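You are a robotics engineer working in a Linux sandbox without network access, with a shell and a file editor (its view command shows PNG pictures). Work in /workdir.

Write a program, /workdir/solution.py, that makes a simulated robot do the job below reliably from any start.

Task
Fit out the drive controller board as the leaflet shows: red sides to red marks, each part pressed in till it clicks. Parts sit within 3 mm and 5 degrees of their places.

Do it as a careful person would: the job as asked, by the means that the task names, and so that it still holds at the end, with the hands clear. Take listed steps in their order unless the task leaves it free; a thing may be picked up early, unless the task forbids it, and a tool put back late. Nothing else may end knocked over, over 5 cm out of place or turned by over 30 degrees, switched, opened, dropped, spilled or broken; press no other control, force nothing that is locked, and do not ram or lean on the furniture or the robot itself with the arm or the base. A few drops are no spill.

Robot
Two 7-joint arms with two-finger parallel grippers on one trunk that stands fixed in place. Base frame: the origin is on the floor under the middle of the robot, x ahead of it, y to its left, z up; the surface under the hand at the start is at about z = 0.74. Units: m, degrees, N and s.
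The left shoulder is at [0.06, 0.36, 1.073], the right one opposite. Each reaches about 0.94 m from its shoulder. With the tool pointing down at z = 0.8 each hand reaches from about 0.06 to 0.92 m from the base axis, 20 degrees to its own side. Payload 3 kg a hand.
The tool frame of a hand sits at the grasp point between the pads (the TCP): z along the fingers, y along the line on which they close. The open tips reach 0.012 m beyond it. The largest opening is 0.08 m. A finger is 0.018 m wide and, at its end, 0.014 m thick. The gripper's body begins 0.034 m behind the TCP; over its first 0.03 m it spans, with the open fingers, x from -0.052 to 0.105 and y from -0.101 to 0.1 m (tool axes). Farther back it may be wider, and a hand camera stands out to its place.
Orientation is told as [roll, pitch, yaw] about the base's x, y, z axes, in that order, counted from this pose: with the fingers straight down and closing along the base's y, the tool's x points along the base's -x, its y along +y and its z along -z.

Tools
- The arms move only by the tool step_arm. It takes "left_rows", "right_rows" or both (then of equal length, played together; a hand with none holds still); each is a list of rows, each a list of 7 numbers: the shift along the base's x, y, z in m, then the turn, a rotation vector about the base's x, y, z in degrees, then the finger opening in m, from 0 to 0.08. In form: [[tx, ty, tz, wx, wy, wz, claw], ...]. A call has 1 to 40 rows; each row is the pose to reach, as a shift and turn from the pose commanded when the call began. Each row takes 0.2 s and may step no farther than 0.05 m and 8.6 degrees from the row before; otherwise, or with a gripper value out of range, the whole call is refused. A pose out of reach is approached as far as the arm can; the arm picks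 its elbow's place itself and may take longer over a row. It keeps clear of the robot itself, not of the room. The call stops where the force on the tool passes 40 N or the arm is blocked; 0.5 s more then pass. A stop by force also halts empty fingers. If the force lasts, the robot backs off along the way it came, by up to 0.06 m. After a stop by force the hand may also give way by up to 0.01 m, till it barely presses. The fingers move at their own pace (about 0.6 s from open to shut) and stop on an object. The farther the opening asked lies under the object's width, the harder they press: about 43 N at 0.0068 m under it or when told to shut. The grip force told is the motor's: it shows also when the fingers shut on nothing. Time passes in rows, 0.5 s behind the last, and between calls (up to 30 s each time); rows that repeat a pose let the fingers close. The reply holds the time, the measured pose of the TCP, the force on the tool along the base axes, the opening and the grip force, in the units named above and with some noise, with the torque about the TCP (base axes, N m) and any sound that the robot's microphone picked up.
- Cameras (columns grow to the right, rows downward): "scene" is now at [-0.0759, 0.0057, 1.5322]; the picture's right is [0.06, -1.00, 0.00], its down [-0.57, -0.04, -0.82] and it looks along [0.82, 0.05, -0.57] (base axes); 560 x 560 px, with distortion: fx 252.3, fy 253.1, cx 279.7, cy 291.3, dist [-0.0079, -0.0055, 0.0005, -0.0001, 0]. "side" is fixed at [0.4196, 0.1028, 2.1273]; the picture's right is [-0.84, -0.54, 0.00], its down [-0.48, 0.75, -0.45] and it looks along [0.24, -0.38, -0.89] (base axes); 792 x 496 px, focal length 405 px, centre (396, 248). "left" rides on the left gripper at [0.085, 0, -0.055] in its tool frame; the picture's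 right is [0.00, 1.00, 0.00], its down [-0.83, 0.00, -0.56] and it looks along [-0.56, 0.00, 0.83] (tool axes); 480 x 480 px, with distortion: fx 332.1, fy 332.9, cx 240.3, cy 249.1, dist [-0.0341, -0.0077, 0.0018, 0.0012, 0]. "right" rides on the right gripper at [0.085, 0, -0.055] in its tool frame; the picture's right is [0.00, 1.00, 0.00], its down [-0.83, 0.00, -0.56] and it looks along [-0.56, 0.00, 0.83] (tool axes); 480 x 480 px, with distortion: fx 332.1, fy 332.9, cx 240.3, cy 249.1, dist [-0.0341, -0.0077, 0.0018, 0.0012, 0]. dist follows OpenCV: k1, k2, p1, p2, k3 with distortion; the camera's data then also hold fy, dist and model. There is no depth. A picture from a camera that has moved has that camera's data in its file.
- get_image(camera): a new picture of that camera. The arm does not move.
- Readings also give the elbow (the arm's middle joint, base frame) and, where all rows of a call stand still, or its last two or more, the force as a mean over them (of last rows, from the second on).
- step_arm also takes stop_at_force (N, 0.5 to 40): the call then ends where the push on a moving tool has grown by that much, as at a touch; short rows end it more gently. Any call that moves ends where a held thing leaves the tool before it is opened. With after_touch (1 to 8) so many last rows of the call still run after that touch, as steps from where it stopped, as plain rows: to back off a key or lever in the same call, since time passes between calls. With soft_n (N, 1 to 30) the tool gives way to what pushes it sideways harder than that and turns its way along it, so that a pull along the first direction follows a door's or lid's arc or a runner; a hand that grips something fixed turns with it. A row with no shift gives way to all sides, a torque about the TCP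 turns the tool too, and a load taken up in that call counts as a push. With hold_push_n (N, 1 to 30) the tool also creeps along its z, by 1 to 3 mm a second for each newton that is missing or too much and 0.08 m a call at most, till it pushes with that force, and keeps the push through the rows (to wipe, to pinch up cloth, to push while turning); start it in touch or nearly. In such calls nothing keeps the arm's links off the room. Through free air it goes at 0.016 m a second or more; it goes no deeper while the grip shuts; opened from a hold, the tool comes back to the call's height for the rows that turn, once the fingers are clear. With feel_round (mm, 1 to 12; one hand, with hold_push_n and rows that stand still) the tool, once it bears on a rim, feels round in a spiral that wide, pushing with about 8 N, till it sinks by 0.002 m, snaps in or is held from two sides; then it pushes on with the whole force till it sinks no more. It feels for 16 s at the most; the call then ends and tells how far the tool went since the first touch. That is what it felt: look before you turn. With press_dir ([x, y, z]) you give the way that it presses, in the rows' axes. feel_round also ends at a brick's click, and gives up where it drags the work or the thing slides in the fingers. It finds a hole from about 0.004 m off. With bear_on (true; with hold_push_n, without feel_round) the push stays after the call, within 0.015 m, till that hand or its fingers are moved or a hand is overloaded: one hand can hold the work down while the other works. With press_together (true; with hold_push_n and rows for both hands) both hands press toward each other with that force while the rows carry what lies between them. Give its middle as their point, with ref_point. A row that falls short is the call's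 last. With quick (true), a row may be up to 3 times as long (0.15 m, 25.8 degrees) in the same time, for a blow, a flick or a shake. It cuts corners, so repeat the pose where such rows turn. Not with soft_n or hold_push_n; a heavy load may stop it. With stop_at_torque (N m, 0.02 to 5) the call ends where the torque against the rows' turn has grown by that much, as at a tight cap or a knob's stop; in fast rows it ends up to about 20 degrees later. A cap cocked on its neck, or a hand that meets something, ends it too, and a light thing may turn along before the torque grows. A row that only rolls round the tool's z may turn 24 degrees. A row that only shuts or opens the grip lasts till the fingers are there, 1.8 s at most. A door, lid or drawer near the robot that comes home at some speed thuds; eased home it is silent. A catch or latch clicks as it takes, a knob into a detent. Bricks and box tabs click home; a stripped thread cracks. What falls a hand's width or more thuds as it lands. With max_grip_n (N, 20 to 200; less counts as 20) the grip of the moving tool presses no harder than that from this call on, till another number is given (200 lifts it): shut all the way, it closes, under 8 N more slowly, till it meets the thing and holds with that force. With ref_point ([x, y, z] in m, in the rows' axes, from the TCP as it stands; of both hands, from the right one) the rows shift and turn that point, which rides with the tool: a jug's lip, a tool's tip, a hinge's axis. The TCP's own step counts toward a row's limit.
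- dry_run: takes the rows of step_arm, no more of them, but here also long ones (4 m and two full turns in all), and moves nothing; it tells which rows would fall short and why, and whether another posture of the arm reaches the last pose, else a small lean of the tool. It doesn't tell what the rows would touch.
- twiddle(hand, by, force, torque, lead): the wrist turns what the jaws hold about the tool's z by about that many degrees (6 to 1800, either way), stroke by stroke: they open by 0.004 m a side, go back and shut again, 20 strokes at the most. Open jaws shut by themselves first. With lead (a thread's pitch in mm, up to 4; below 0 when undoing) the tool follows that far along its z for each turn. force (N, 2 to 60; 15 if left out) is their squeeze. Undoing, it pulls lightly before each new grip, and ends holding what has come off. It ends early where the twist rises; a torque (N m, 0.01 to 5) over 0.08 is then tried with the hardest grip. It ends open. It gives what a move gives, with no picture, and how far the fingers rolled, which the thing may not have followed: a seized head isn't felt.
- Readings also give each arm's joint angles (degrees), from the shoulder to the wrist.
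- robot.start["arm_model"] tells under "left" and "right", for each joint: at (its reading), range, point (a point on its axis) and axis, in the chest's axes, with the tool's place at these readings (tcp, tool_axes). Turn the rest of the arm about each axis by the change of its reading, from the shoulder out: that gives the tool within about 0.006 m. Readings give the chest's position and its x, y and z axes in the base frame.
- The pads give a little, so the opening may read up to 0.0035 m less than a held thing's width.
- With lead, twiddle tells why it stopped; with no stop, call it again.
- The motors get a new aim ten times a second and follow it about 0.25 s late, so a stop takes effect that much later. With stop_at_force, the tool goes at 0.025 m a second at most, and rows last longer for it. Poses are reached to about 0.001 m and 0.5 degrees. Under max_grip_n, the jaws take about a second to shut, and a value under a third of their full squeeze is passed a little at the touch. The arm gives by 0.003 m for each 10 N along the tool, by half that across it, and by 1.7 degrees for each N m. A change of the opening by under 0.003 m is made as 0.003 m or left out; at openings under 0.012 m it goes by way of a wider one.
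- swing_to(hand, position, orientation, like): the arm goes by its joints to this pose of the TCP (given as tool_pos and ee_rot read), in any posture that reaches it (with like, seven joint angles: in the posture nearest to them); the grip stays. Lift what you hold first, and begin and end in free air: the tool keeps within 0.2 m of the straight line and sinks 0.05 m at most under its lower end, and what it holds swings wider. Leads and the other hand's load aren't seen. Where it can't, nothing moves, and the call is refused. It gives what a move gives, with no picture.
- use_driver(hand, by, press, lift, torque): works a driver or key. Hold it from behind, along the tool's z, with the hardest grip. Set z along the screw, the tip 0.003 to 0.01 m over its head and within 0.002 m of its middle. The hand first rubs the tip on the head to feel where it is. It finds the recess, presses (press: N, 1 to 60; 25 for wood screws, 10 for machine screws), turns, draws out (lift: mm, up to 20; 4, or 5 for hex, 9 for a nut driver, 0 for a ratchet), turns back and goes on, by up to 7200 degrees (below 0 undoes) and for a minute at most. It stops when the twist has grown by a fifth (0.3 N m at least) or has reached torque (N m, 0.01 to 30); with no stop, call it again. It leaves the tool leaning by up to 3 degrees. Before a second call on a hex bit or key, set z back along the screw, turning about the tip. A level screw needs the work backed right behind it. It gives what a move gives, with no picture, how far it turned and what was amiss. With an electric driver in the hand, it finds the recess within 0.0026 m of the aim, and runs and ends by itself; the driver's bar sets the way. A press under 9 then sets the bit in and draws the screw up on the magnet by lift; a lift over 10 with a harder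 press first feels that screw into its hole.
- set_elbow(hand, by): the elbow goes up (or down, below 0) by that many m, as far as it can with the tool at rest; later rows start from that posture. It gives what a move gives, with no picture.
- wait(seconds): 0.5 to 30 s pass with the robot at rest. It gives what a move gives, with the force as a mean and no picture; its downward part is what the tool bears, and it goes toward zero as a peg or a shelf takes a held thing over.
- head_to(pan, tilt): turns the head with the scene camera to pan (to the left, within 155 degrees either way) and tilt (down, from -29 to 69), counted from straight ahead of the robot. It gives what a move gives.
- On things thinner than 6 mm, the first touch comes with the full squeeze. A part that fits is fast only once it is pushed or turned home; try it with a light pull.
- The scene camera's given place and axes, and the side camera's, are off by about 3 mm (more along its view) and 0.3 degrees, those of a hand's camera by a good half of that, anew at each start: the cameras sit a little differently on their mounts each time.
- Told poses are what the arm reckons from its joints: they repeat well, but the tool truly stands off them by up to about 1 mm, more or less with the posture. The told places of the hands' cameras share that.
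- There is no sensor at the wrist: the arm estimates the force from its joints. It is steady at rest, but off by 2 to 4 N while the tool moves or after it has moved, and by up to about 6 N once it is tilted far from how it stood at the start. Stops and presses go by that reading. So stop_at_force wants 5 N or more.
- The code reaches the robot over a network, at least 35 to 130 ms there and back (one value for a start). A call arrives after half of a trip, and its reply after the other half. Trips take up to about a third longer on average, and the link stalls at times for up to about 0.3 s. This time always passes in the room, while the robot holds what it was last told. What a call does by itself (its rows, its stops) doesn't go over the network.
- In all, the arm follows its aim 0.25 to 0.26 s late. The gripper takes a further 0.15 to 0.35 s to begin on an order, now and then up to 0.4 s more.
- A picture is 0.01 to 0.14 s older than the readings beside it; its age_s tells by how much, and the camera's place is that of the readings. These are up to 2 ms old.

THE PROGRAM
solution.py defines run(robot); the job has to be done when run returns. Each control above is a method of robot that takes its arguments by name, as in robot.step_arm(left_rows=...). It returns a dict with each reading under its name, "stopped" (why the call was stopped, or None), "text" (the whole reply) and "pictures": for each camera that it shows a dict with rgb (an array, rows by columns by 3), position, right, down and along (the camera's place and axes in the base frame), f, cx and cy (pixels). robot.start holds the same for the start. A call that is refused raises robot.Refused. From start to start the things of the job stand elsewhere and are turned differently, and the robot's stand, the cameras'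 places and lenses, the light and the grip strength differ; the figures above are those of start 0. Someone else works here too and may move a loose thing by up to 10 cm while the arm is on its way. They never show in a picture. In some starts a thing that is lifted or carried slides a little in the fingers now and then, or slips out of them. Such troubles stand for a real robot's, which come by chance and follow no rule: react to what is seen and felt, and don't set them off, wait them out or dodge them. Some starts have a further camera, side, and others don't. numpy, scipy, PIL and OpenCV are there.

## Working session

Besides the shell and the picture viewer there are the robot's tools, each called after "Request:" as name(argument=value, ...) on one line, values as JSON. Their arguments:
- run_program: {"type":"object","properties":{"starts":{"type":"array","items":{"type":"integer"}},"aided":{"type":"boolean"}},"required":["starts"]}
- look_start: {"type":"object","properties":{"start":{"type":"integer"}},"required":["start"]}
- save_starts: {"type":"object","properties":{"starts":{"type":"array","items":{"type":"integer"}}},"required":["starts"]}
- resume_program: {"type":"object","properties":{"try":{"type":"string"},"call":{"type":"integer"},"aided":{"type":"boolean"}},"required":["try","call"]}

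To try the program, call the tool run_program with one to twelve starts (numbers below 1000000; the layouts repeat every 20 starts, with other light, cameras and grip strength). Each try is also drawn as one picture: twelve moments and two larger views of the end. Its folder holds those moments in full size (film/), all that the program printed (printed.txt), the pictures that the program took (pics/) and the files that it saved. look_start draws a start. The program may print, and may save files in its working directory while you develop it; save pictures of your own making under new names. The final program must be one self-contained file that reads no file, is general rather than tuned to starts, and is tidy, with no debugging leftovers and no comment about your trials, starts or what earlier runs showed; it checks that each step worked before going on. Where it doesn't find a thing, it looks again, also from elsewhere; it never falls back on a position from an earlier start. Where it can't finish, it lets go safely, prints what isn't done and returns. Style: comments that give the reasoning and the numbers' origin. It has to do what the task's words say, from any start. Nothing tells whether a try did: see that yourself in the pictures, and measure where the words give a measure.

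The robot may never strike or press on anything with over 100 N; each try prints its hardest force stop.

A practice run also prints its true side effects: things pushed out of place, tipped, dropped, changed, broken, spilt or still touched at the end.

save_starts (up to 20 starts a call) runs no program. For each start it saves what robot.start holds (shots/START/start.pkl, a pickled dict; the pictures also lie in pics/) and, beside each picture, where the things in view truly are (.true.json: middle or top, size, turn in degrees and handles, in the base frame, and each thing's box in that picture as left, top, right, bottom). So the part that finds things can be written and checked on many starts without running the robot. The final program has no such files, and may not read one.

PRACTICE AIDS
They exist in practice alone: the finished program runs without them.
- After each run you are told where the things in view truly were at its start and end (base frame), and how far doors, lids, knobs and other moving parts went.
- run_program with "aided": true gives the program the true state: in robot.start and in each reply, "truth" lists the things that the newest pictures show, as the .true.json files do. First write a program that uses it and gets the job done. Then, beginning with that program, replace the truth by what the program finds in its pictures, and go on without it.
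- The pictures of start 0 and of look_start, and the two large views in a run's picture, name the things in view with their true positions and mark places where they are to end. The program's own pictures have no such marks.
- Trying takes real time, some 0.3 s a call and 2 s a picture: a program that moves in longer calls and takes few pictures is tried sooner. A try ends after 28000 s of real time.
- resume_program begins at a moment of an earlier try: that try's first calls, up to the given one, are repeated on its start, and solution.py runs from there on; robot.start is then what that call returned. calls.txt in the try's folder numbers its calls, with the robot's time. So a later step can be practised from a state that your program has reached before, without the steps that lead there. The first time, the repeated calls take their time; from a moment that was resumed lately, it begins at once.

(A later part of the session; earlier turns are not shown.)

Request:
run_program(starts=[1080,1081,1082,1083,1084,1085,1086,1090,1092,1094,1097,1099])

```text
start 1080: the program ran to its end; ended at 826 s after 588 calls; force stops 1, the hardest at 40 N; side effects: none; picture: runs/020_start1080/film.png
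truly, at the start (base frame, m): drive controller board middle [0.692, -0.055, 0.769], turned -90.0 degrees; purple driver module middle [0.762, 0.23, 0.761], turned -90.0 degrees; green terminal block middle [0.826, 0.23, 0.762], turned -90.0 degrees; purple driver module middle [0.762, 0.188, 0.761], turned -90.0 degrees; green terminal block middle [0.826, 0.188, 0.762], turned -90.0 degrees; purple driver module middle [0.762, 0.146, 0.761], turned -90.0 degrees; green terminal block middle [0.826, 0.146, 0.762], turned -90.0 degrees; purple driver module middle [0.762, 0.104, 0.761], turned -90.0 degrees; green terminal block middle [0.826, 0.104, 0.762], turned -90.0 degrees; orange terminal block middle [0.826, -0.34, 0.762], turned -90.0 degrees; red fuse middle [0.824, -0.215, 0.763], turned -90.0 degrees; blue fuse middle [0.824, -0.253, 0.763], turned -90.0 degrees; yellow fuse middle [0.824, -0.291, 0.763], turned -90.0 degrees; blue processor module middle [0.702, 0.205, 0.758], turned -90.0 degrees; black radio module middle [0.702, 0.125, 0.758], turned -90.0 degrees; grey relay middle [0.757, -0.235, 0.77], turned -90.0 degrees
truly, at the end (base frame, m): drive controller board middle [0.693, -0.055, 0.769], turned -90.0 degrees; purple driver module middle [0.715, 0.035, 0.779], turned -90.0 degrees; green terminal block middle [0.755, 0.035, 0.779], turned -90.0 degrees; purple driver module middle [0.715, -0.045, 0.779], turned -90.0 degrees; green terminal block middle [0.755, -0.005, 0.779], turned -90.0 degrees; purple driver module middle [0.715, -0.085, 0.779], turned -90.0 degrees; green terminal block middle [0.755, -0.085, 0.779], turned -90.0 degrees; purple driver module middle [0.715, -0.005, 0.779], turned -90.0 degrees; green terminal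 block middle [0.755, -0.045, 0.779], turned -90.0 degrees; orange terminal block middle [0.755, -0.139, 0.779], turned -90.0 degrees; red fuse middle [0.717, -0.117, 0.78], turned -90.0 degrees; blue fuse middle [0.717, -0.139, 0.78], turned -90.0 degrees; blue processor module middle [0.677, 0.023, 0.777], turned -90.0 degrees; black radio module middle [0.677, -0.042, 0.777], turned -90.0 degrees; grey relay middle [0.677, -0.099, 0.787], turned -90.0 degrees; grey relay middle [0.677, -0.145, 0.787], turned -90.0 degrees
All 19 parts have clicked in and were seen in their places.

start 1081: the program ran to its end; ended at 818 s after 569 calls; force stops 0; side effects: none; picture: runs/020_start1081/film.png
truly, at the start (base frame, m): drive controller board middle [0.695, -0.06, 0.769], turned -87.0 degrees; purple driver module middle [0.751, 0.228, 0.761], turned -87.0 degrees; green terminal block middle [0.815, 0.231, 0.762], turned -87.0 degrees; purple driver module middle [0.753, 0.186, 0.761], turned -87.0 degrees; green terminal block middle [0.817, 0.189, 0.762], turned -87.0 degrees; purple driver module middle [0.755, 0.144, 0.761], turned -87.0 degrees; green terminal block middle [0.819, 0.147, 0.762], turned -87.0 degrees; purple driver module middle [0.757, 0.102, 0.761], turned -87.0 degrees; green terminal block middle [0.821, 0.105, 0.762], turned -87.0 degrees; orange terminal block middle [0.842, -0.339, 0.762], turned -87.0 degrees; red fuse middle [0.834, -0.214, 0.763], turned -87.0 degrees; blue fuse middle [0.836, -0.252, 0.763], turned -87.0 degrees; yellow fuse middle [0.838, -0.29, 0.763], turned -87.0 degrees; blue processor module middle [0.692, 0.201, 0.758], turned -87.0 degrees; black radio module middle [0.696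, 0.12, 0.758], turned -87.0 degrees; grey relay middle [0.768, -0.237, 0.77], turned -87.0 degrees
truly, at the end (base frame, m): drive controller board middle [0.696, -0.061, 0.769], turned -87.0 degrees; purple driver module middle [0.719, -0.09, 0.78], turned -87.0 degrees; green terminal block middle [0.755, -0.008, 0.779], turned -87.0 degrees; purple driver module middle [0.715, -0.01, 0.78], turned -87.0 degrees; green terminal block middle [0.759, -0.087, 0.779], turned -87.0 degrees; purple driver module middle [0.717, -0.05, 0.779], turned -87.0 degrees; green terminal block middle [0.753, 0.032, 0.779], turned -87.0 degrees; purple driver module middle [0.713, 0.03, 0.78], turned -87.0 degrees; green terminal block middle [0.757, -0.048, 0.779], turned -87.0 degrees; red fuse middle [0.723, -0.121, 0.78], turned -87.0 degrees; blue fuse middle [0.724, -0.143, 0.78], turned -87.0 degrees; blue processor module middle [0.676, 0.017, 0.777], turned -87.0 degrees; black radio module middle [0.679, -0.048, 0.777], turned -87.0 degrees; grey relay middle [0.684, -0.151, 0.787], turned -87.0 degrees; grey relay middle [0.682, -0.105, 0.787], turned -87.0 degrees; teal display module middle [0.639, 0.008, 0.778], turned -87.0 degrees
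All 19 parts have clicked in and were seen in their places.

start 1082: the program ran to its end; ended at 1067 s after 705 calls; force stops 2, the hardest at 40 N; side effects: none; picture: runs/020_start1082/film.png
truly, at the start (base frame, m): drive controller board middle [0.692, -0.055, 0.769], turned -90.0 degrees; purple driver module middle [0.762, 0.23, 0.761], turned -90.0 degrees; green terminal block middle [0.826, 0.23, 0.762], turned -90.0 degrees; purple driver module middle [0.762, 0.188, 0.761], turned -90.0 degrees; green terminal block middle [0.826, 0.188, 0.762], turned -90.0 degrees; purple driver module middle [0.762, 0.146, 0.761], turned -90.0 degrees; green terminal block middle [0.826, 0.146, 0.762], turned -90.0 degrees; purple driver module middle [0.762, 0.104, 0.761], turned -90.0 degrees; green terminal block middle [0.826, 0.104, 0.762], turned -90.0 degrees; orange terminal block middle [0.826, -0.34, 0.762], turned -90.0 degrees; red fuse middle [0.824, -0.215, 0.763], turned -90.0 degrees; blue fuse middle [0.824, -0.253, 0.763], turned -90.0 degrees; yellow fuse middle [0.824, -0.291, 0.763], turned -90.0 degrees; blue processor module middle [0.702, 0.205, 0.758], turned -90.0 degrees; black radio module middle [0.702, 0.125, 0.758], turned -90.0 degrees; grey relay middle [0.757, -0.235, 0.77], turned -90.0 degrees
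truly, at the end (base frame, m): drive controller board middle [0.694, -0.054, 0.769], turned -90.0 degrees; purple driver module middle [0.716, -0.044, 0.779], turned -90.0 degrees; green terminal block middle [0.755, 0.036, 0.779], turned -90.0 degrees; purple driver module middle [0.715, 0.036, 0.78], turned -90.0 degrees; green terminal block middle [0.755, -0.004, 0.779], turned -89.0 degrees; purple driver module middle [0.715, -0.004, 0.78], turned -90.0 degrees; green terminal block middle [0.756, -0.084, 0.779], turned -90.0 degrees; purple driver module middle [0.716, -0.084, 0.779], turned -90.0 degrees; green terminal block middle [0.756, -0.044, 0.779], turned -90.0 degrees; orange terminal block middle [0.756, -0.138, 0.779], turned -90.0 degrees; red fuse middle [0.718, -0.116, 0.78], turned -90.0 degrees; blue fuse middle [0.719, -0.138, 0.78], turned -90.0 degrees; blue processor module middle [0.677, 0.024, 0.777], turned -90.0 degrees; black radio module middle [0.678, -0.041, 0.777], turned -90.0 degrees; grey relay middle [0.678, -0.098, 0.787], turned -90.0 degrees; grey relay middle [0.679, -0.144, 0.787], turned -90.0 degrees
RELAY 2: the part slipped out of the fingers.
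RELAY 2: the part is not in its socket.
All 19 parts have clicked in and were seen in their places.

start 1083: the program ran to its end; ended at 809 s after 574 calls; force stops 0; side effects: none; picture: runs/020_start1083/film.png
truly, at the start (base frame, m): drive controller board middle [0.692, -0.055, 0.769], turned -90.0 degrees; purple driver module middle [0.762, 0.23, 0.761], turned -90.0 degrees; green terminal block middle [0.826, 0.23, 0.762], turned -90.0 degrees; purple driver module middle [0.762, 0.188, 0.761], turned -90.0 degrees; green terminal block middle [0.826, 0.188, 0.762], turned -90.0 degrees; purple driver module middle [0.762, 0.146, 0.761], turned -90.0 degrees; green terminal block middle [0.826, 0.146, 0.762], turned -90.0 degrees; purple driver module middle [0.762, 0.104, 0.761], turned -90.0 degrees; green terminal block middle [0.826, 0.104, 0.762], turned -90.0 degrees; orange terminal block middle [0.826, -0.34, 0.762], turned -90.0 degrees; red fuse middle [0.824, -0.215, 0.763], turned -90.0 degrees; blue fuse middle [0.824, -0.253, 0.763], turned -90.0 degrees; yellow fuse middle [0.824, -0.291, 0.763], turned -90.0 degrees; blue processor module middle [0.702, 0.205, 0.758], turned -90.0 degrees; black radio module middle [0.702, 0.125, 0.758], turned -90.0 degrees; grey relay middle [0.757, -0.235, 0.77], turned -90.0 degrees
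truly, at the end (base frame, m): drive controller board middle [0.692, -0.055, 0.769], turned -90.0 degrees; purple driver module middle [0.714, 0.035, 0.78], turned -90.0 degrees; green terminal block middle [0.754, 0.035, 0.779], turned -90.0 degrees; purple driver module middle [0.714, -0.045, 0.779], turned -90.0 degrees; green terminal block middle [0.754, -0.005, 0.779], turned -90.0 degrees; purple driver module middle [0.714, -0.085, 0.779], turned -90.0 degrees; green terminal block middle [0.754, -0.045, 0.779], turned -90.0 degrees; purple driver module middle [0.714, -0.005, 0.78], turned -90.0 degrees; green terminal block middle [0.754, -0.085, 0.779], turned -90.0 degrees; orange terminal block middle [0.754, -0.139, 0.779], turned -90.0 degrees; red fuse middle [0.716, -0.117, 0.78], turned -90.0 degrees; blue fuse middle [0.716, -0.139, 0.78], turned -90.0 degrees; blue processor module middle [0.676, 0.023, 0.777], turned -90.0 degrees; black radio module middle [0.676, -0.041, 0.777], turned -90.0 degrees; grey relay middle [0.676, -0.099, 0.787], turned -89.0 degrees; grey relay middle [0.677, -0.145, 0.787], turned -90.0 degrees
All 19 parts have clicked in and were seen in their places.

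start 1084: the program ran to its end; ended at 798 s after 575 calls; force stops 1, the hardest at 40 N; side effects: none; picture: runs/020_start1084/film.png
truly, at the start (base frame, m): drive controller board middle [0.697, -0.065, 0.769], turned -89.0 degrees; purple driver module middle [0.763, 0.221, 0.761], turned -89.0 degrees; green terminal block middle [0.827, 0.222, 0.762], turned -89.0 degrees; purple driver module middle [0.763, 0.179, 0.761], turned -89.0 degrees; green terminal block middle [0.827, 0.18, 0.762], turned -89.0 degrees; purple driver module middle [0.764, 0.137, 0.761], turned -89.0 degrees; green terminal block middle [0.828, 0.138, 0.762], turned -89.0 degrees; purple driver module middle [0.764, 0.095, 0.761], turned -89.0 degrees; green terminal block middle [0.829, 0.096, 0.762], turned -89.0 degrees; orange terminal block middle [0.835, -0.348, 0.762], turned -89.0 degrees; red fuse middle [0.831, -0.223, 0.763], turned -89.0 degrees; blue fuse middle [0.832, -0.261, 0.763], turned -89.0 degrees; yellow fuse middle [0.832, -0.299, 0.763], turned -89.0 degrees; blue processor module middle [0.703, 0.196, 0.758], turned -89.0 degrees; black radio module middle [0.704, 0.115, 0.758], turned -89.0 degrees; grey relay middle [0.764, -0.244, 0.77], turned -89.0 degrees
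truly, at the end (base frame, m): drive controller board middle [0.699, -0.065, 0.769], turned -89.0 degrees; purple driver module middle [0.72, -0.015, 0.78], turned -89.0 degrees; green terminal block middle [0.759, 0.026, 0.779], turned -89.0 degrees; purple driver module middle [0.719, 0.025, 0.779], turned -89.0 degrees; green terminal block middle [0.76, -0.014, 0.779], turned -89.0 degrees; purple driver module middle [0.721, -0.055, 0.779], turned -89.0 degrees; green terminal block middle [0.762, -0.094, 0.779], turned -89.0 degrees; purple driver module middle [0.722, -0.095, 0.78], turned -89.0 degrees; green terminal block middle [0.761, -0.054, 0.779], turned -89.0 degrees; orange terminal block middle [0.763, -0.148, 0.779], turned -89.0 degrees; red fuse middle [0.724, -0.127, 0.78], turned -89.0 degrees; blue fuse middle [0.725, -0.149, 0.78], turned -89.0 degrees; blue processor module middle [0.682, 0.013, 0.777], turned -89.0 degrees; black radio module middle [0.683, -0.052, 0.777], turned -89.0 degrees; grey relay middle [0.684, -0.109, 0.787], turned -89.0 degrees; grey relay middle [0.685, -0.155, 0.787], turned -88.0 degrees
All 19 parts have clicked in and were seen in their places.

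start 1085: the program ran to its end; ended at 893 s after 617 calls; force stops 2, the hardest at 40 N; side effects: none; picture: runs/020_start1085/film.png
truly, at the start (base frame, m): drive controller board middle [0.692, -0.055, 0.769], turned -90.0 degrees; purple driver module middle [0.762, 0.23, 0.761], turned -90.0 degrees; green terminal block middle [0.826, 0.23, 0.762], turned -90.0 degrees; purple driver module middle [0.762, 0.188, 0.761], turned -90.0 degrees; green terminal block middle [0.826, 0.188, 0.762], turned -90.0 degrees; purple driver module middle [0.762, 0.146, 0.761], turned -90.0 degrees; green terminal block middle [0.826, 0.146, 0.762], turned -90.0 degrees; purple driver module middle [0.762, 0.104, 0.761], turned -90.0 degrees; green terminal block middle [0.826, 0.104, 0.762], turned -90.0 degrees; orange terminal block middle [0.826, -0.34, 0.762], turned -90.0 degrees; red fuse middle [0.824, -0.215, 0.763], turned -90.0 degrees; blue fuse middle [0.824, -0.253, 0.763], turned -90.0 degrees; yellow fuse middle [0.824, -0.291, 0.763], turned -90.0 degrees; blue processor module middle [0.702, 0.206, 0.758], turned -90.0 degrees; black radio module middle [0.702, 0.125, 0.758], turned -90.0 degrees; grey relay middle [0.757, -0.235, 0.77], turned -90.0 degrees
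truly, at the end (base frame, m): drive controller board middle [0.695, -0.055, 0.769], turned -90.0 degrees; purple driver module middle [0.717, -0.045, 0.779], turned -90.0 degrees; green terminal block middle [0.757, 0.035, 0.779], turned -90.0 degrees; purple driver module middle [0.717, 0.035, 0.779], turned -90.0 degrees; green terminal block middle [0.757, -0.045, 0.779], turned -90.0 degrees; purple driver module middle [0.717, -0.085, 0.779], turned -90.0 degrees; green terminal block middle [0.757, -0.005, 0.779], turned -90.0 degrees; purple driver module middle [0.717, -0.005, 0.78], turned -90.0 degrees; green terminal block middle [0.757, -0.085, 0.779], turned -90.0 degrees; orange terminal block middle [0.758, -0.139, 0.779], turned -90.0 degrees; red fuse middle [0.72, -0.117, 0.78], turned -90.0 degrees; blue fuse middle [0.72, -0.139, 0.78], turned -90.0 degrees; yellow fuse middle [0.72, -0.161, 0.78], turned -90.0 degrees; blue processor module middle [0.679, 0.024, 0.777], turned -90.0 degrees; black radio module middle [0.679, -0.041, 0.777], turned -90.0 degrees; grey relay middle [0.68, -0.145, 0.787], turned -90.0 degrees
All 19 parts have clicked in and were seen in their places.

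start 1086: the program ran to its end; ended at 826 s after 582 calls; force stops 0; side effects: none; picture: runs/020_start1086/film.png
truly, at the start (base frame, m): drive controller board middle [0.693, -0.047, 0.769], turned -90.0 degrees; purple driver module middle [0.764, 0.238, 0.761], turned -90.0 degrees; green terminal block middle [0.828, 0.238, 0.762], turned -90.0 degrees; purple driver module middle [0.764, 0.196, 0.761], turned -90.0 degrees; green terminal block middle [0.828, 0.196, 0.762], turned -90.0 degrees; purple driver module middle [0.764, 0.154, 0.761], turned -90.0 degrees; green terminal block middle [0.828, 0.154, 0.762], turned -90.0 degrees; purple driver module middle [0.763, 0.112, 0.761], turned -90.0 degrees; green terminal block middle [0.828, 0.112, 0.762], turned -90.0 degrees; orange terminal block middle [0.827, -0.332, 0.762], turned -90.0 degrees; red fuse middle [0.825, -0.207, 0.763], turned -90.0 degrees; blue fuse middle [0.825, -0.245, 0.763], turned -90.0 degrees; yellow fuse middle [0.824, -0.283, 0.763], turned -90.0 degrees; blue processor module middle [0.704, 0.214, 0.758], turned -90.0 degrees; black radio module middle [0.703, 0.133, 0.758], turned -90.0 degrees; grey relay middle [0.758, -0.227, 0.77], turned -90.0 degrees
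truly, at the end (base frame, m): drive controller board middle [0.696, -0.047, 0.769], turned -90.0 degrees; purple driver module middle [0.718, 0.043, 0.78], turned -90.0 degrees; green terminal block middle [0.758, 0.002, 0.779], turned -90.0 degrees; purple driver module middle [0.718, 0.003, 0.78], turned -90.0 degrees; green terminal block middle [0.757, -0.078, 0.779], turned -90.0 degrees; purple driver module middle [0.718, -0.077, 0.78], turned -90.0 degrees; green terminal block middle [0.758, -0.038, 0.779], turned -90.0 degrees; purple driver module middle [0.718, -0.037, 0.78], turned -90.0 degrees; green terminal block middle [0.758, 0.042, 0.779], turned -90.0 degrees; orange terminal block middle [0.757, -0.132, 0.779], turned -90.0 degrees; red fuse middle [0.719, -0.109, 0.78], turned -90.0 degrees; blue fuse middle [0.719, -0.131, 0.78], turned -90.0 degrees; yellow fuse middle [0.719, -0.153, 0.78], turned -90.0 degrees; blue processor module middle [0.68, 0.031, 0.777], turned -90.0 degrees; black radio module middle [0.68, -0.033, 0.777], turned -90.0 degrees; grey relay middle [0.679, -0.137, 0.787], turned -90.0 degrees
All 19 parts have clicked in and were seen in their places.

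start 1090: the program ran to its end; ended at 916 s after 649 calls; force stops 1, the hardest at 40 N; side effects: none; picture: runs/020_start1090/film.png
truly, at the start (base frame, m): drive controller board middle [0.694, -0.068, 0.769], turned -90.0 degrees; purple driver module middle [0.763, 0.218, 0.761], turned -90.0 degrees; green terminal block middle [0.827, 0.218, 0.762], turned -90.0 degrees; purple driver module middle [0.763, 0.176, 0.761], turned -90.0 degrees; green terminal block middle [0.827, 0.176, 0.762], turned -90.0 degrees; purple driver module middle [0.763, 0.134, 0.761], turned -90.0 degrees; green terminal block middle [0.827, 0.134, 0.762], turned -90.0 degrees; purple driver module middle [0.763, 0.092, 0.761], turned -90.0 degrees; green terminal block middle [0.828, 0.092, 0.762], turned -90.0 degrees; orange terminal block middle [0.83, -0.352, 0.762], turned -90.0 degrees; red fuse middle [0.827, -0.227, 0.763], turned -90.0 degrees; blue fuse middle [0.827, -0.265, 0.763], turned -90.0 degrees; yellow fuse middle [0.827, -0.303, 0.763], turned -90.0 degrees; blue processor module middle [0.703, 0.193, 0.758], turned -90.0 degrees; black radio module middle [0.703, 0.112, 0.758], turned -90.0 degrees; grey relay middle [0.76, -0.247, 0.77], turned -90.0 degrees
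truly, at the end (base frame, m): drive controller board middle [0.695, -0.068, 0.769], turned -89.0 degrees; purple driver module middle [0.717, -0.098, 0.78], turned -89.0 degrees; green terminal block middle [0.757, -0.097, 0.779], turned -89.0 degrees; purple driver module middle [0.716, 0.022, 0.78], turned -90.0 degrees; green terminal block middle [0.757, -0.017, 0.779], turned -89.0 degrees; purple driver module middle [0.717, -0.018, 0.779], turned -89.0 degrees; green terminal block middle [0.757, -0.057, 0.779], turned -89.0 degrees; purple driver module middle [0.717, -0.058, 0.78], turned -89.0 degrees; green terminal block middle [0.756, 0.023, 0.779], turned -89.0 degrees; red fuse middle [0.72, -0.129, 0.78], turned -90.0 degrees; blue fuse middle [0.72, -0.151, 0.78], turned -89.0 degrees; blue processor module middle [0.678, 0.011, 0.777], turned -90.0 degrees; black radio module middle [0.679, -0.054, 0.777], turned -89.0 degrees; grey relay middle [0.68, -0.112, 0.787], turned -88.0 degrees; grey relay middle [0.68, -0.158, 0.787], turned -89.0 degrees; teal display module middle [0.641, 0.004, 0.777], turned -89.0 degrees
All 19 parts have clicked in and were seen in their places.

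start 1092: the program ran to its end; ended at 987 s after 644 calls; force stops 1, the hardest at 40 N; side effects: none; picture: runs/020_start1092/film.png
truly, at the start (base frame, m): drive controller board middle [0.694, -0.05, 0.769], turned -88.0 degrees; purple driver module middle [0.756, 0.237, 0.761], turned -88.0 degrees; green terminal block middle [0.82, 0.239, 0.762], turned -88.0 degrees; purple driver module middle [0.757, 0.195, 0.761], turned -88.0 degrees; green terminal block middle [0.821, 0.197, 0.762], turned -88.0 degrees; purple driver module middle [0.758, 0.153, 0.761], turned -88.0 degrees; green terminal block middle [0.823, 0.155, 0.762], turned -88.0 degrees; purple driver module middle [0.76, 0.111, 0.761], turned -88.0 degrees; green terminal block middle [0.824, 0.113, 0.762], turned -88.0 degrees; orange terminal block middle [0.836, -0.331, 0.762], turned -88.0 degrees; red fuse middle [0.831, -0.206, 0.763], turned -88.0 degrees; blue fuse middle [0.832, -0.244, 0.763], turned -88.0 degrees; yellow fuse middle [0.833, -0.282, 0.763], turned -88.0 degrees; blue processor module middle [0.697, 0.211, 0.758], turned -88.0 degrees; black radio module middle [0.699, 0.13, 0.758], turned -88.0 degrees; grey relay middle [0.764, -0.228, 0.77], turned -88.0 degrees
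truly, at the end (base frame, m): drive controller board middle [0.696, -0.049, 0.769], turned -88.0 degrees; purple driver module middle [0.718, -0.039, 0.78], turned -88.0 degrees; green terminal block middle [0.759, -0.077, 0.779], turned -88.0 degrees; purple driver module middle [0.719, -0.079, 0.78], turned -88.0 degrees; green terminal block middle [0.755, 0.043, 0.779], turned -88.0 degrees; purple driver module middle [0.716, 0.001, 0.779], turned -88.0 degrees; green terminal block middle [0.756, 0.003, 0.779], turned -88.0 degrees; purple driver module middle [0.715, 0.041, 0.779], turned -88.0 degrees; green terminal block middle [0.758, -0.037, 0.779], turned -88.0 degrees; orange terminal block middle [0.761, -0.131, 0.779], turned -88.0 degrees; red fuse middle [0.723, -0.11, 0.78], turned -88.0 degrees; blue fuse middle [0.724, -0.132, 0.78], turned -88.0 degrees; blue processor module middle [0.677, 0.029, 0.777], turned -88.0 degrees; black radio module middle [0.68, -0.036, 0.777], turned -88.0 degrees; grey relay middle [0.682, -0.094, 0.787], turned -89.0 degrees; grey relay middle [0.684, -0.14, 0.787], turned -88.0 degrees
DRIVE 1: the grip missed.
All 19 parts have clicked in and were seen in their places.

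start 1094: the program ran to its end; ended at 841 s after 605 calls; force stops 1, the hardest at 40 N; side effects: none; picture: runs/020_start1094/film.png
truly, at the start (base frame, m): drive controller board middle [0.692, -0.055, 0.769], turned -90.0 degrees; purple driver module middle [0.762, 0.23, 0.761], turned -90.0 degrees; green terminal block middle [0.826, 0.23, 0.762], turned -90.0 degrees; purple driver module middle [0.762, 0.188, 0.761], turned -90.0 degrees; green terminal block middle [0.826, 0.188, 0.762], turned -90.0 degrees; purple driver module middle [0.762, 0.146, 0.761], turned -90.0 degrees; green terminal block middle [0.826, 0.146, 0.762], turned -90.0 degrees; purple driver module middle [0.762, 0.104, 0.761], turned -90.0 degrees; green terminal block middle [0.826, 0.104, 0.762], turned -90.0 degrees; orange terminal block middle [0.826, -0.34, 0.762], turned -90.0 degrees; red fuse middle [0.824, -0.215, 0.763], turned -90.0 degrees; blue fuse middle [0.824, -0.253, 0.763], turned -90.0 degrees; yellow fuse middle [0.824, -0.291, 0.763], turned -90.0 degrees; blue processor module middle [0.702, 0.205, 0.758], turned -90.0 degrees; black radio module middle [0.702, 0.125, 0.758], turned -90.0 degrees; grey relay middle [0.757, -0.235, 0.77], turned -90.0 degrees
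truly, at the end (base frame, m): drive controller board middle [0.694, -0.055, 0.769], turned -90.0 degrees; purple driver module middle [0.716, -0.005, 0.779], turned -90.0 degrees; green terminal block middle [0.756, 0.035, 0.779], turned -90.0 degrees; purple driver module middle [0.716, 0.035, 0.78], turned -90.0 degrees; green terminal block middle [0.756, -0.005, 0.779], turned -90.0 degrees; purple driver module middle [0.716, -0.045, 0.779], turned -90.0 degrees; green terminal block middle [0.756, -0.085, 0.779], turned -90.0 degrees; purple driver module middle [0.716, -0.085, 0.779], turned -90.0 degrees; green terminal block middle [0.756, -0.045, 0.779], turned -90.0 degrees; orange terminal block middle [0.756, -0.139, 0.779], turned -90.0 degrees; red fuse middle [0.718, -0.117, 0.78], turned -90.0 degrees; blue fuse middle [0.718, -0.139, 0.78], turned -90.0 degrees; yellow fuse middle [0.718, -0.161, 0.78], turned -90.0 degrees; blue processor module middle [0.678, 0.023, 0.777], turned -90.0 degrees; black radio module middle [0.678, -0.041, 0.777], turned -90.0 degrees; grey relay middle [0.678, -0.099, 0.787], turned -90.0 degrees
All 19 parts have clicked in and were seen in their places.

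start 1097: the program ran to its end; ended at 1406 s after 926 calls; force stops 3, the hardest at 41 N; side effects: none; picture: runs/020_start1097/film.png
truly, at the start (base frame, m): drive controller board middle [0.692, -0.055, 0.769], turned -90.0 degrees; purple driver module middle [0.762, 0.23, 0.761], turned -90.0 degrees; green terminal block middle [0.826, 0.23, 0.762], turned -90.0 degrees; purple driver module middle [0.762, 0.188, 0.761], turned -90.0 degrees; green terminal block middle [0.826, 0.188, 0.762], turned -90.0 degrees; purple driver module middle [0.762, 0.146, 0.761], turned -90.0 degrees; green terminal block middle [0.826, 0.146, 0.762], turned -90.0 degrees; purple driver module middle [0.762, 0.104, 0.761], turned -90.0 degrees; green terminal block middle [0.826, 0.104, 0.762], turned -90.0 degrees; orange terminal block middle [0.826, -0.34, 0.762], turned -90.0 degrees; red fuse middle [0.824, -0.215, 0.763], turned -90.0 degrees; blue fuse middle [0.824, -0.253, 0.763], turned -90.0 degrees; yellow fuse middle [0.824, -0.291, 0.763], turned -90.0 degrees; blue processor module middle [0.702, 0.205, 0.758], turned -90.0 degrees; black radio module middle [0.702, 0.125, 0.758], turned -90.0 degrees; grey relay middle [0.757, -0.235, 0.77], turned -90.0 degrees
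truly, at the end (base frame, m): drive controller board middle [0.693, -0.054, 0.769], turned -90.0 degrees; purple driver module middle [0.715, 0.036, 0.78], turned -90.0 degrees; green terminal block middle [0.755, 0.036, 0.779], turned -90.0 degrees; purple driver module middle [0.715, -0.084, 0.78], turned -90.0 degrees; green terminal block middle [0.755, -0.084, 0.779], turned -90.0 degrees; purple driver module middle [0.715, -0.044, 0.78], turned -90.0 degrees; green terminal block middle [0.755, -0.044, 0.779], turned -90.0 degrees; purple driver module middle [0.715, -0.004, 0.78], turned -90.0 degrees; green terminal block middle [0.755, -0.004, 0.779], turned -89.0 degrees; orange terminal block middle [0.755, -0.138, 0.779], turned -90.0 degrees; red fuse middle [0.717, -0.116, 0.781], turned -90.0 degrees; blue fuse middle [0.717, -0.138, 0.78], turned -90.0 degrees; yellow fuse middle [0.717, -0.16, 0.78], turned -90.0 degrees; blue processor module middle [0.677, 0.024, 0.777], turned -90.0 degrees; black radio module middle [0.677, -0.04, 0.778], turned -90.0 degrees; grey relay middle [0.677, -0.098, 0.787], turned -89.0 degrees
GYRO: the part does not go in.
RELAY 2: the part slipped out of the fingers.
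All 19 parts have clicked in and were seen in their places.

start 1099: the program ran to its end; ended at 783 s after 568 calls; force stops 0; side effects: none; picture: runs/020_start1099/film.png
truly, at the start (base frame, m): drive controller board middle [0.692, -0.055, 0.769], turned -90.0 degrees; purple driver module middle [0.762, 0.23, 0.761], turned -90.0 degrees; green terminal block middle [0.826, 0.23, 0.762], turned -90.0 degrees; purple driver module middle [0.762, 0.188, 0.761], turned -90.0 degrees; green terminal block middle [0.826, 0.188, 0.762], turned -90.0 degrees; purple driver module middle [0.762, 0.146, 0.761], turned -90.0 degrees; green terminal block middle [0.826, 0.146, 0.762], turned -90.0 degrees; purple driver module middle [0.762, 0.104, 0.761], turned -90.0 degrees; green terminal block middle [0.826, 0.104, 0.762], turned -90.0 degrees; orange terminal block middle [0.826, -0.34, 0.762], turned -90.0 degrees; red fuse middle [0.824, -0.215, 0.763], turned -90.0 degrees; blue fuse middle [0.824, -0.253, 0.763], turned -90.0 degrees; yellow fuse middle [0.824, -0.291, 0.763], turned -90.0 degrees; blue processor module middle [0.702, 0.205, 0.758], turned -90.0 degrees; black radio module middle [0.702, 0.125, 0.758], turned -90.0 degrees; grey relay middle [0.757, -0.235, 0.77], turned -90.0 degrees
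truly, at the end (base frame, m): drive controller board middle [0.693, -0.055, 0.769], turned -90.0 degrees; purple driver module middle [0.715, -0.005, 0.78], turned -90.0 degrees; green terminal block middle [0.755, -0.005, 0.779], turned -90.0 degrees; purple driver module middle [0.715, 0.035, 0.779], turned -90.0 degrees; green terminal block middle [0.755, -0.045, 0.779], turned -90.0 degrees; purple driver module middle [0.715, -0.045, 0.78], turned -90.0 degrees; green terminal block middle [0.755, 0.035, 0.779], turned -90.0 degrees; purple driver module middle [0.715, -0.086, 0.78], turned -90.0 degrees; green terminal block middle [0.755, -0.085, 0.779], turned -90.0 degrees; orange terminal block middle [0.755, -0.139, 0.779], turned -90.0 degrees; red fuse middle [0.718, -0.117, 0.78], turned -90.0 degrees; blue fuse middle [0.718, -0.139, 0.78], turned -90.0 degrees; blue processor module middle [0.677, 0.023, 0.777], turned -90.0 degrees; black radio module middle [0.677, -0.041, 0.777], turned -90.0 degrees; grey relay middle [0.678, -0.145, 0.787], turned -90.0 degrees; grey relay middle [0.678, -0.099, 0.787], turned -91.0 degrees
All 19 parts have clicked in and were seen in their places.
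```

```bash
cd /workdir && cmp solution.py runs/020_start1099/solution.py && echo "same file as run" && cat src/[a-y]_*.py | cmp - solution.py && echo "final build" ; python - <<'E'
import glob,json,cv2,numpy as np
# for each try, the picture taken right after the knob went in, cut to the board
ims=[]
for d in sorted(glob.glob('/workdir/runs/020_*')):
    fs=sorted([f for f in glob.glob(d+'/pics/*.png') if 'left' in f or 'right' in f],key=lambda f:int(f.split('/')[-1].split('_')[0]))
    im=cv2.imread(fs[-1])[::-1,::-1][20:280].copy(); cv2.putText(im,d[-4:],(4,254),0,.6,(0,255,255),2); ims.append(im)
cv2.imwrite('/tmp/a.png',np.vstack([np.hstack(ims[i:i+3]) for i in range(0,12,3)]))
E
ls runs/020_start1097/film
```

```text
same file as run
final build
00_0s.png
01_52s.png
02_88s.png
03_140s.png
04_217s.png
05_338s.png
06_469s.png
07_642s.png
08_793s.png
09_979s.png
10_1166s.png
11_1406s.png
```

View /tmp/a.png

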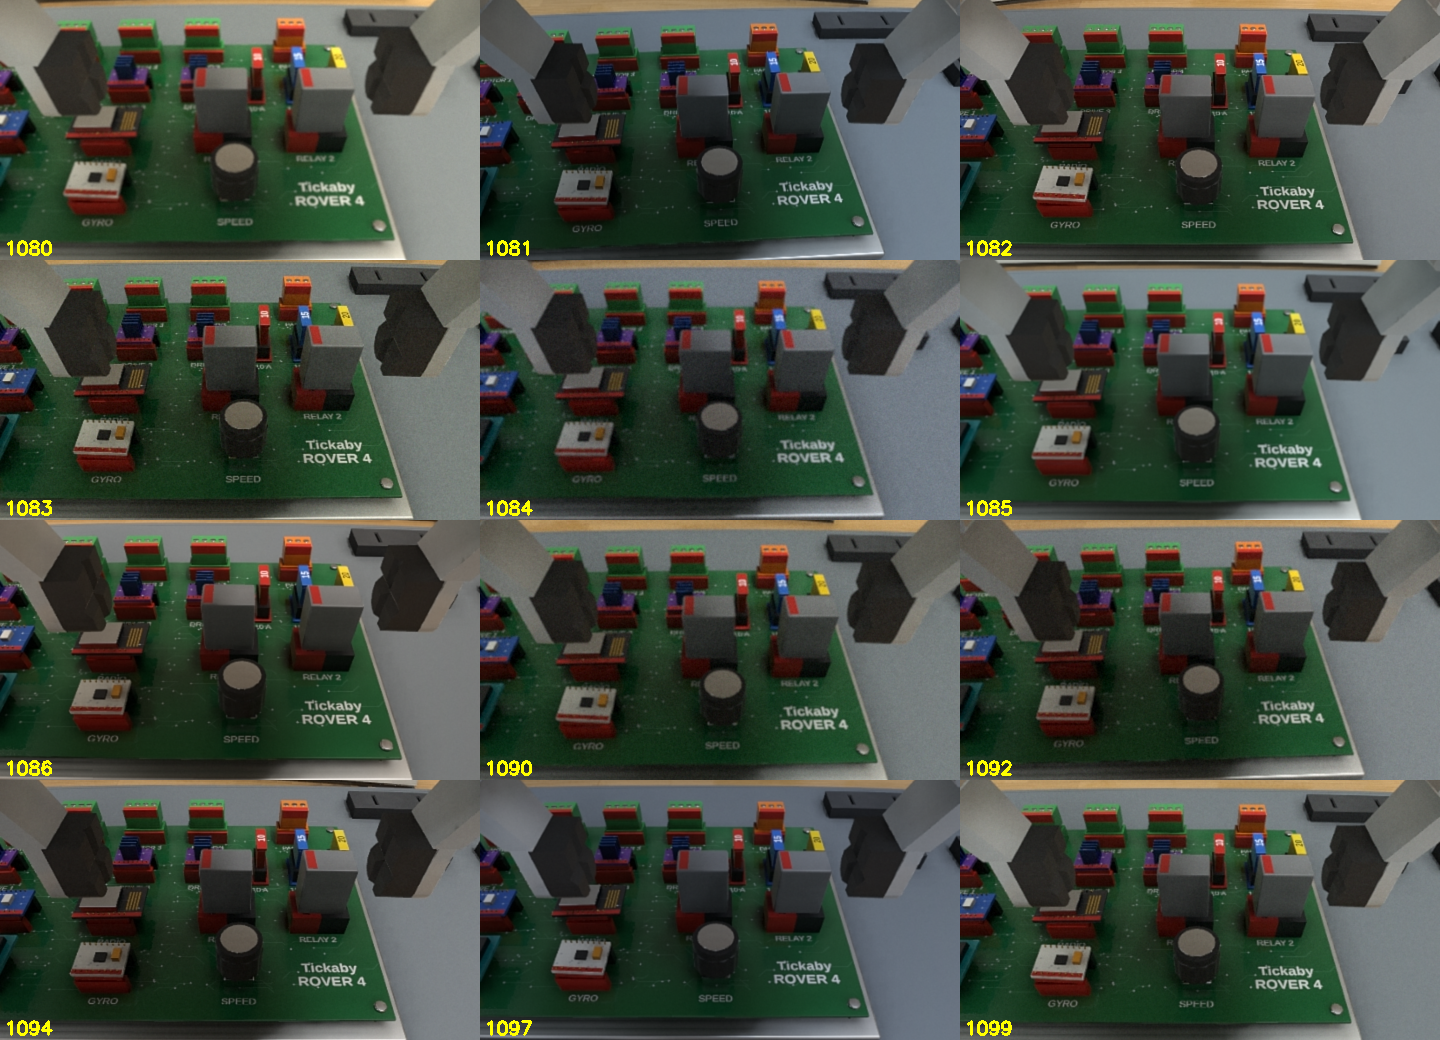

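```bash
cd /workdir && wc -l solution.py && python3 -m py_compile solution.py && echo compiled && grep -nE "open\(|np\.load|imread|imwrite|pickle|truth|\.save\(" solution.py | head; ls -la solution.py; ls -d */ | head -40; sed -n 1,40p solution.py
```

```text
1748 solution.py
compiled
-rw-r--r-- 1 agent agent 96522 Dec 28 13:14 solution.py
__pycache__/
dev/
pics/
runs/
shots/
src/
src_v1/
src_v2/
src_v3/
src_v4/
src_v5/
src_v6/
start0/
"""Fits out the drive controller board as its leaflet shows.

Board and parts are modelled as coloured boxes and cylinders. A model is found in a
hand camera's picture by correlation and then fitted to the picture's edges. Each
part is measured again in the fingers, in one picture with its socket, set onto the
socket lightly and only pressed once it is felt to go in. A part that slips out is
searched for in any pose, stood up again on a bare spot of the board and then fitted.

Lengths are in mm, angles in degrees, forces in N. A pose is a 4 x 4 matrix.
"""
from contextlib import suppress
from dataclasses import dataclass
from functools import cache
from itertools import islice, product

import cv2
import numpy as np
from numpy.linalg import inv, norm
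from scipy import ndimage
from scipy.optimize import least_squares
from scipy.spatial import ConvexHull
from scipy.spatial.transform import Rotation


# ------------------------------------------------------------------ poses

UP = np.array([0, 0, 1.])


def frame(turn=(0, 0, 0), shift=(0, 0, 0)):
    """A pose from a rotation vector and a shift, or many poses from many of them."""
    pose = np.tile(np.eye(4), (*np.broadcast_shapes(np.shape(turn), np.shape(shift))[:-1], 1, 1))
    pose[..., :3, :3] = Rotation.from_rotvec(turn, degrees=True).as_matrix()
    pose[..., :3, 3] = shift
    return pose


def shifted(x=0., y=0., z=0.):
    return frame(shift=(x, y, z))
```

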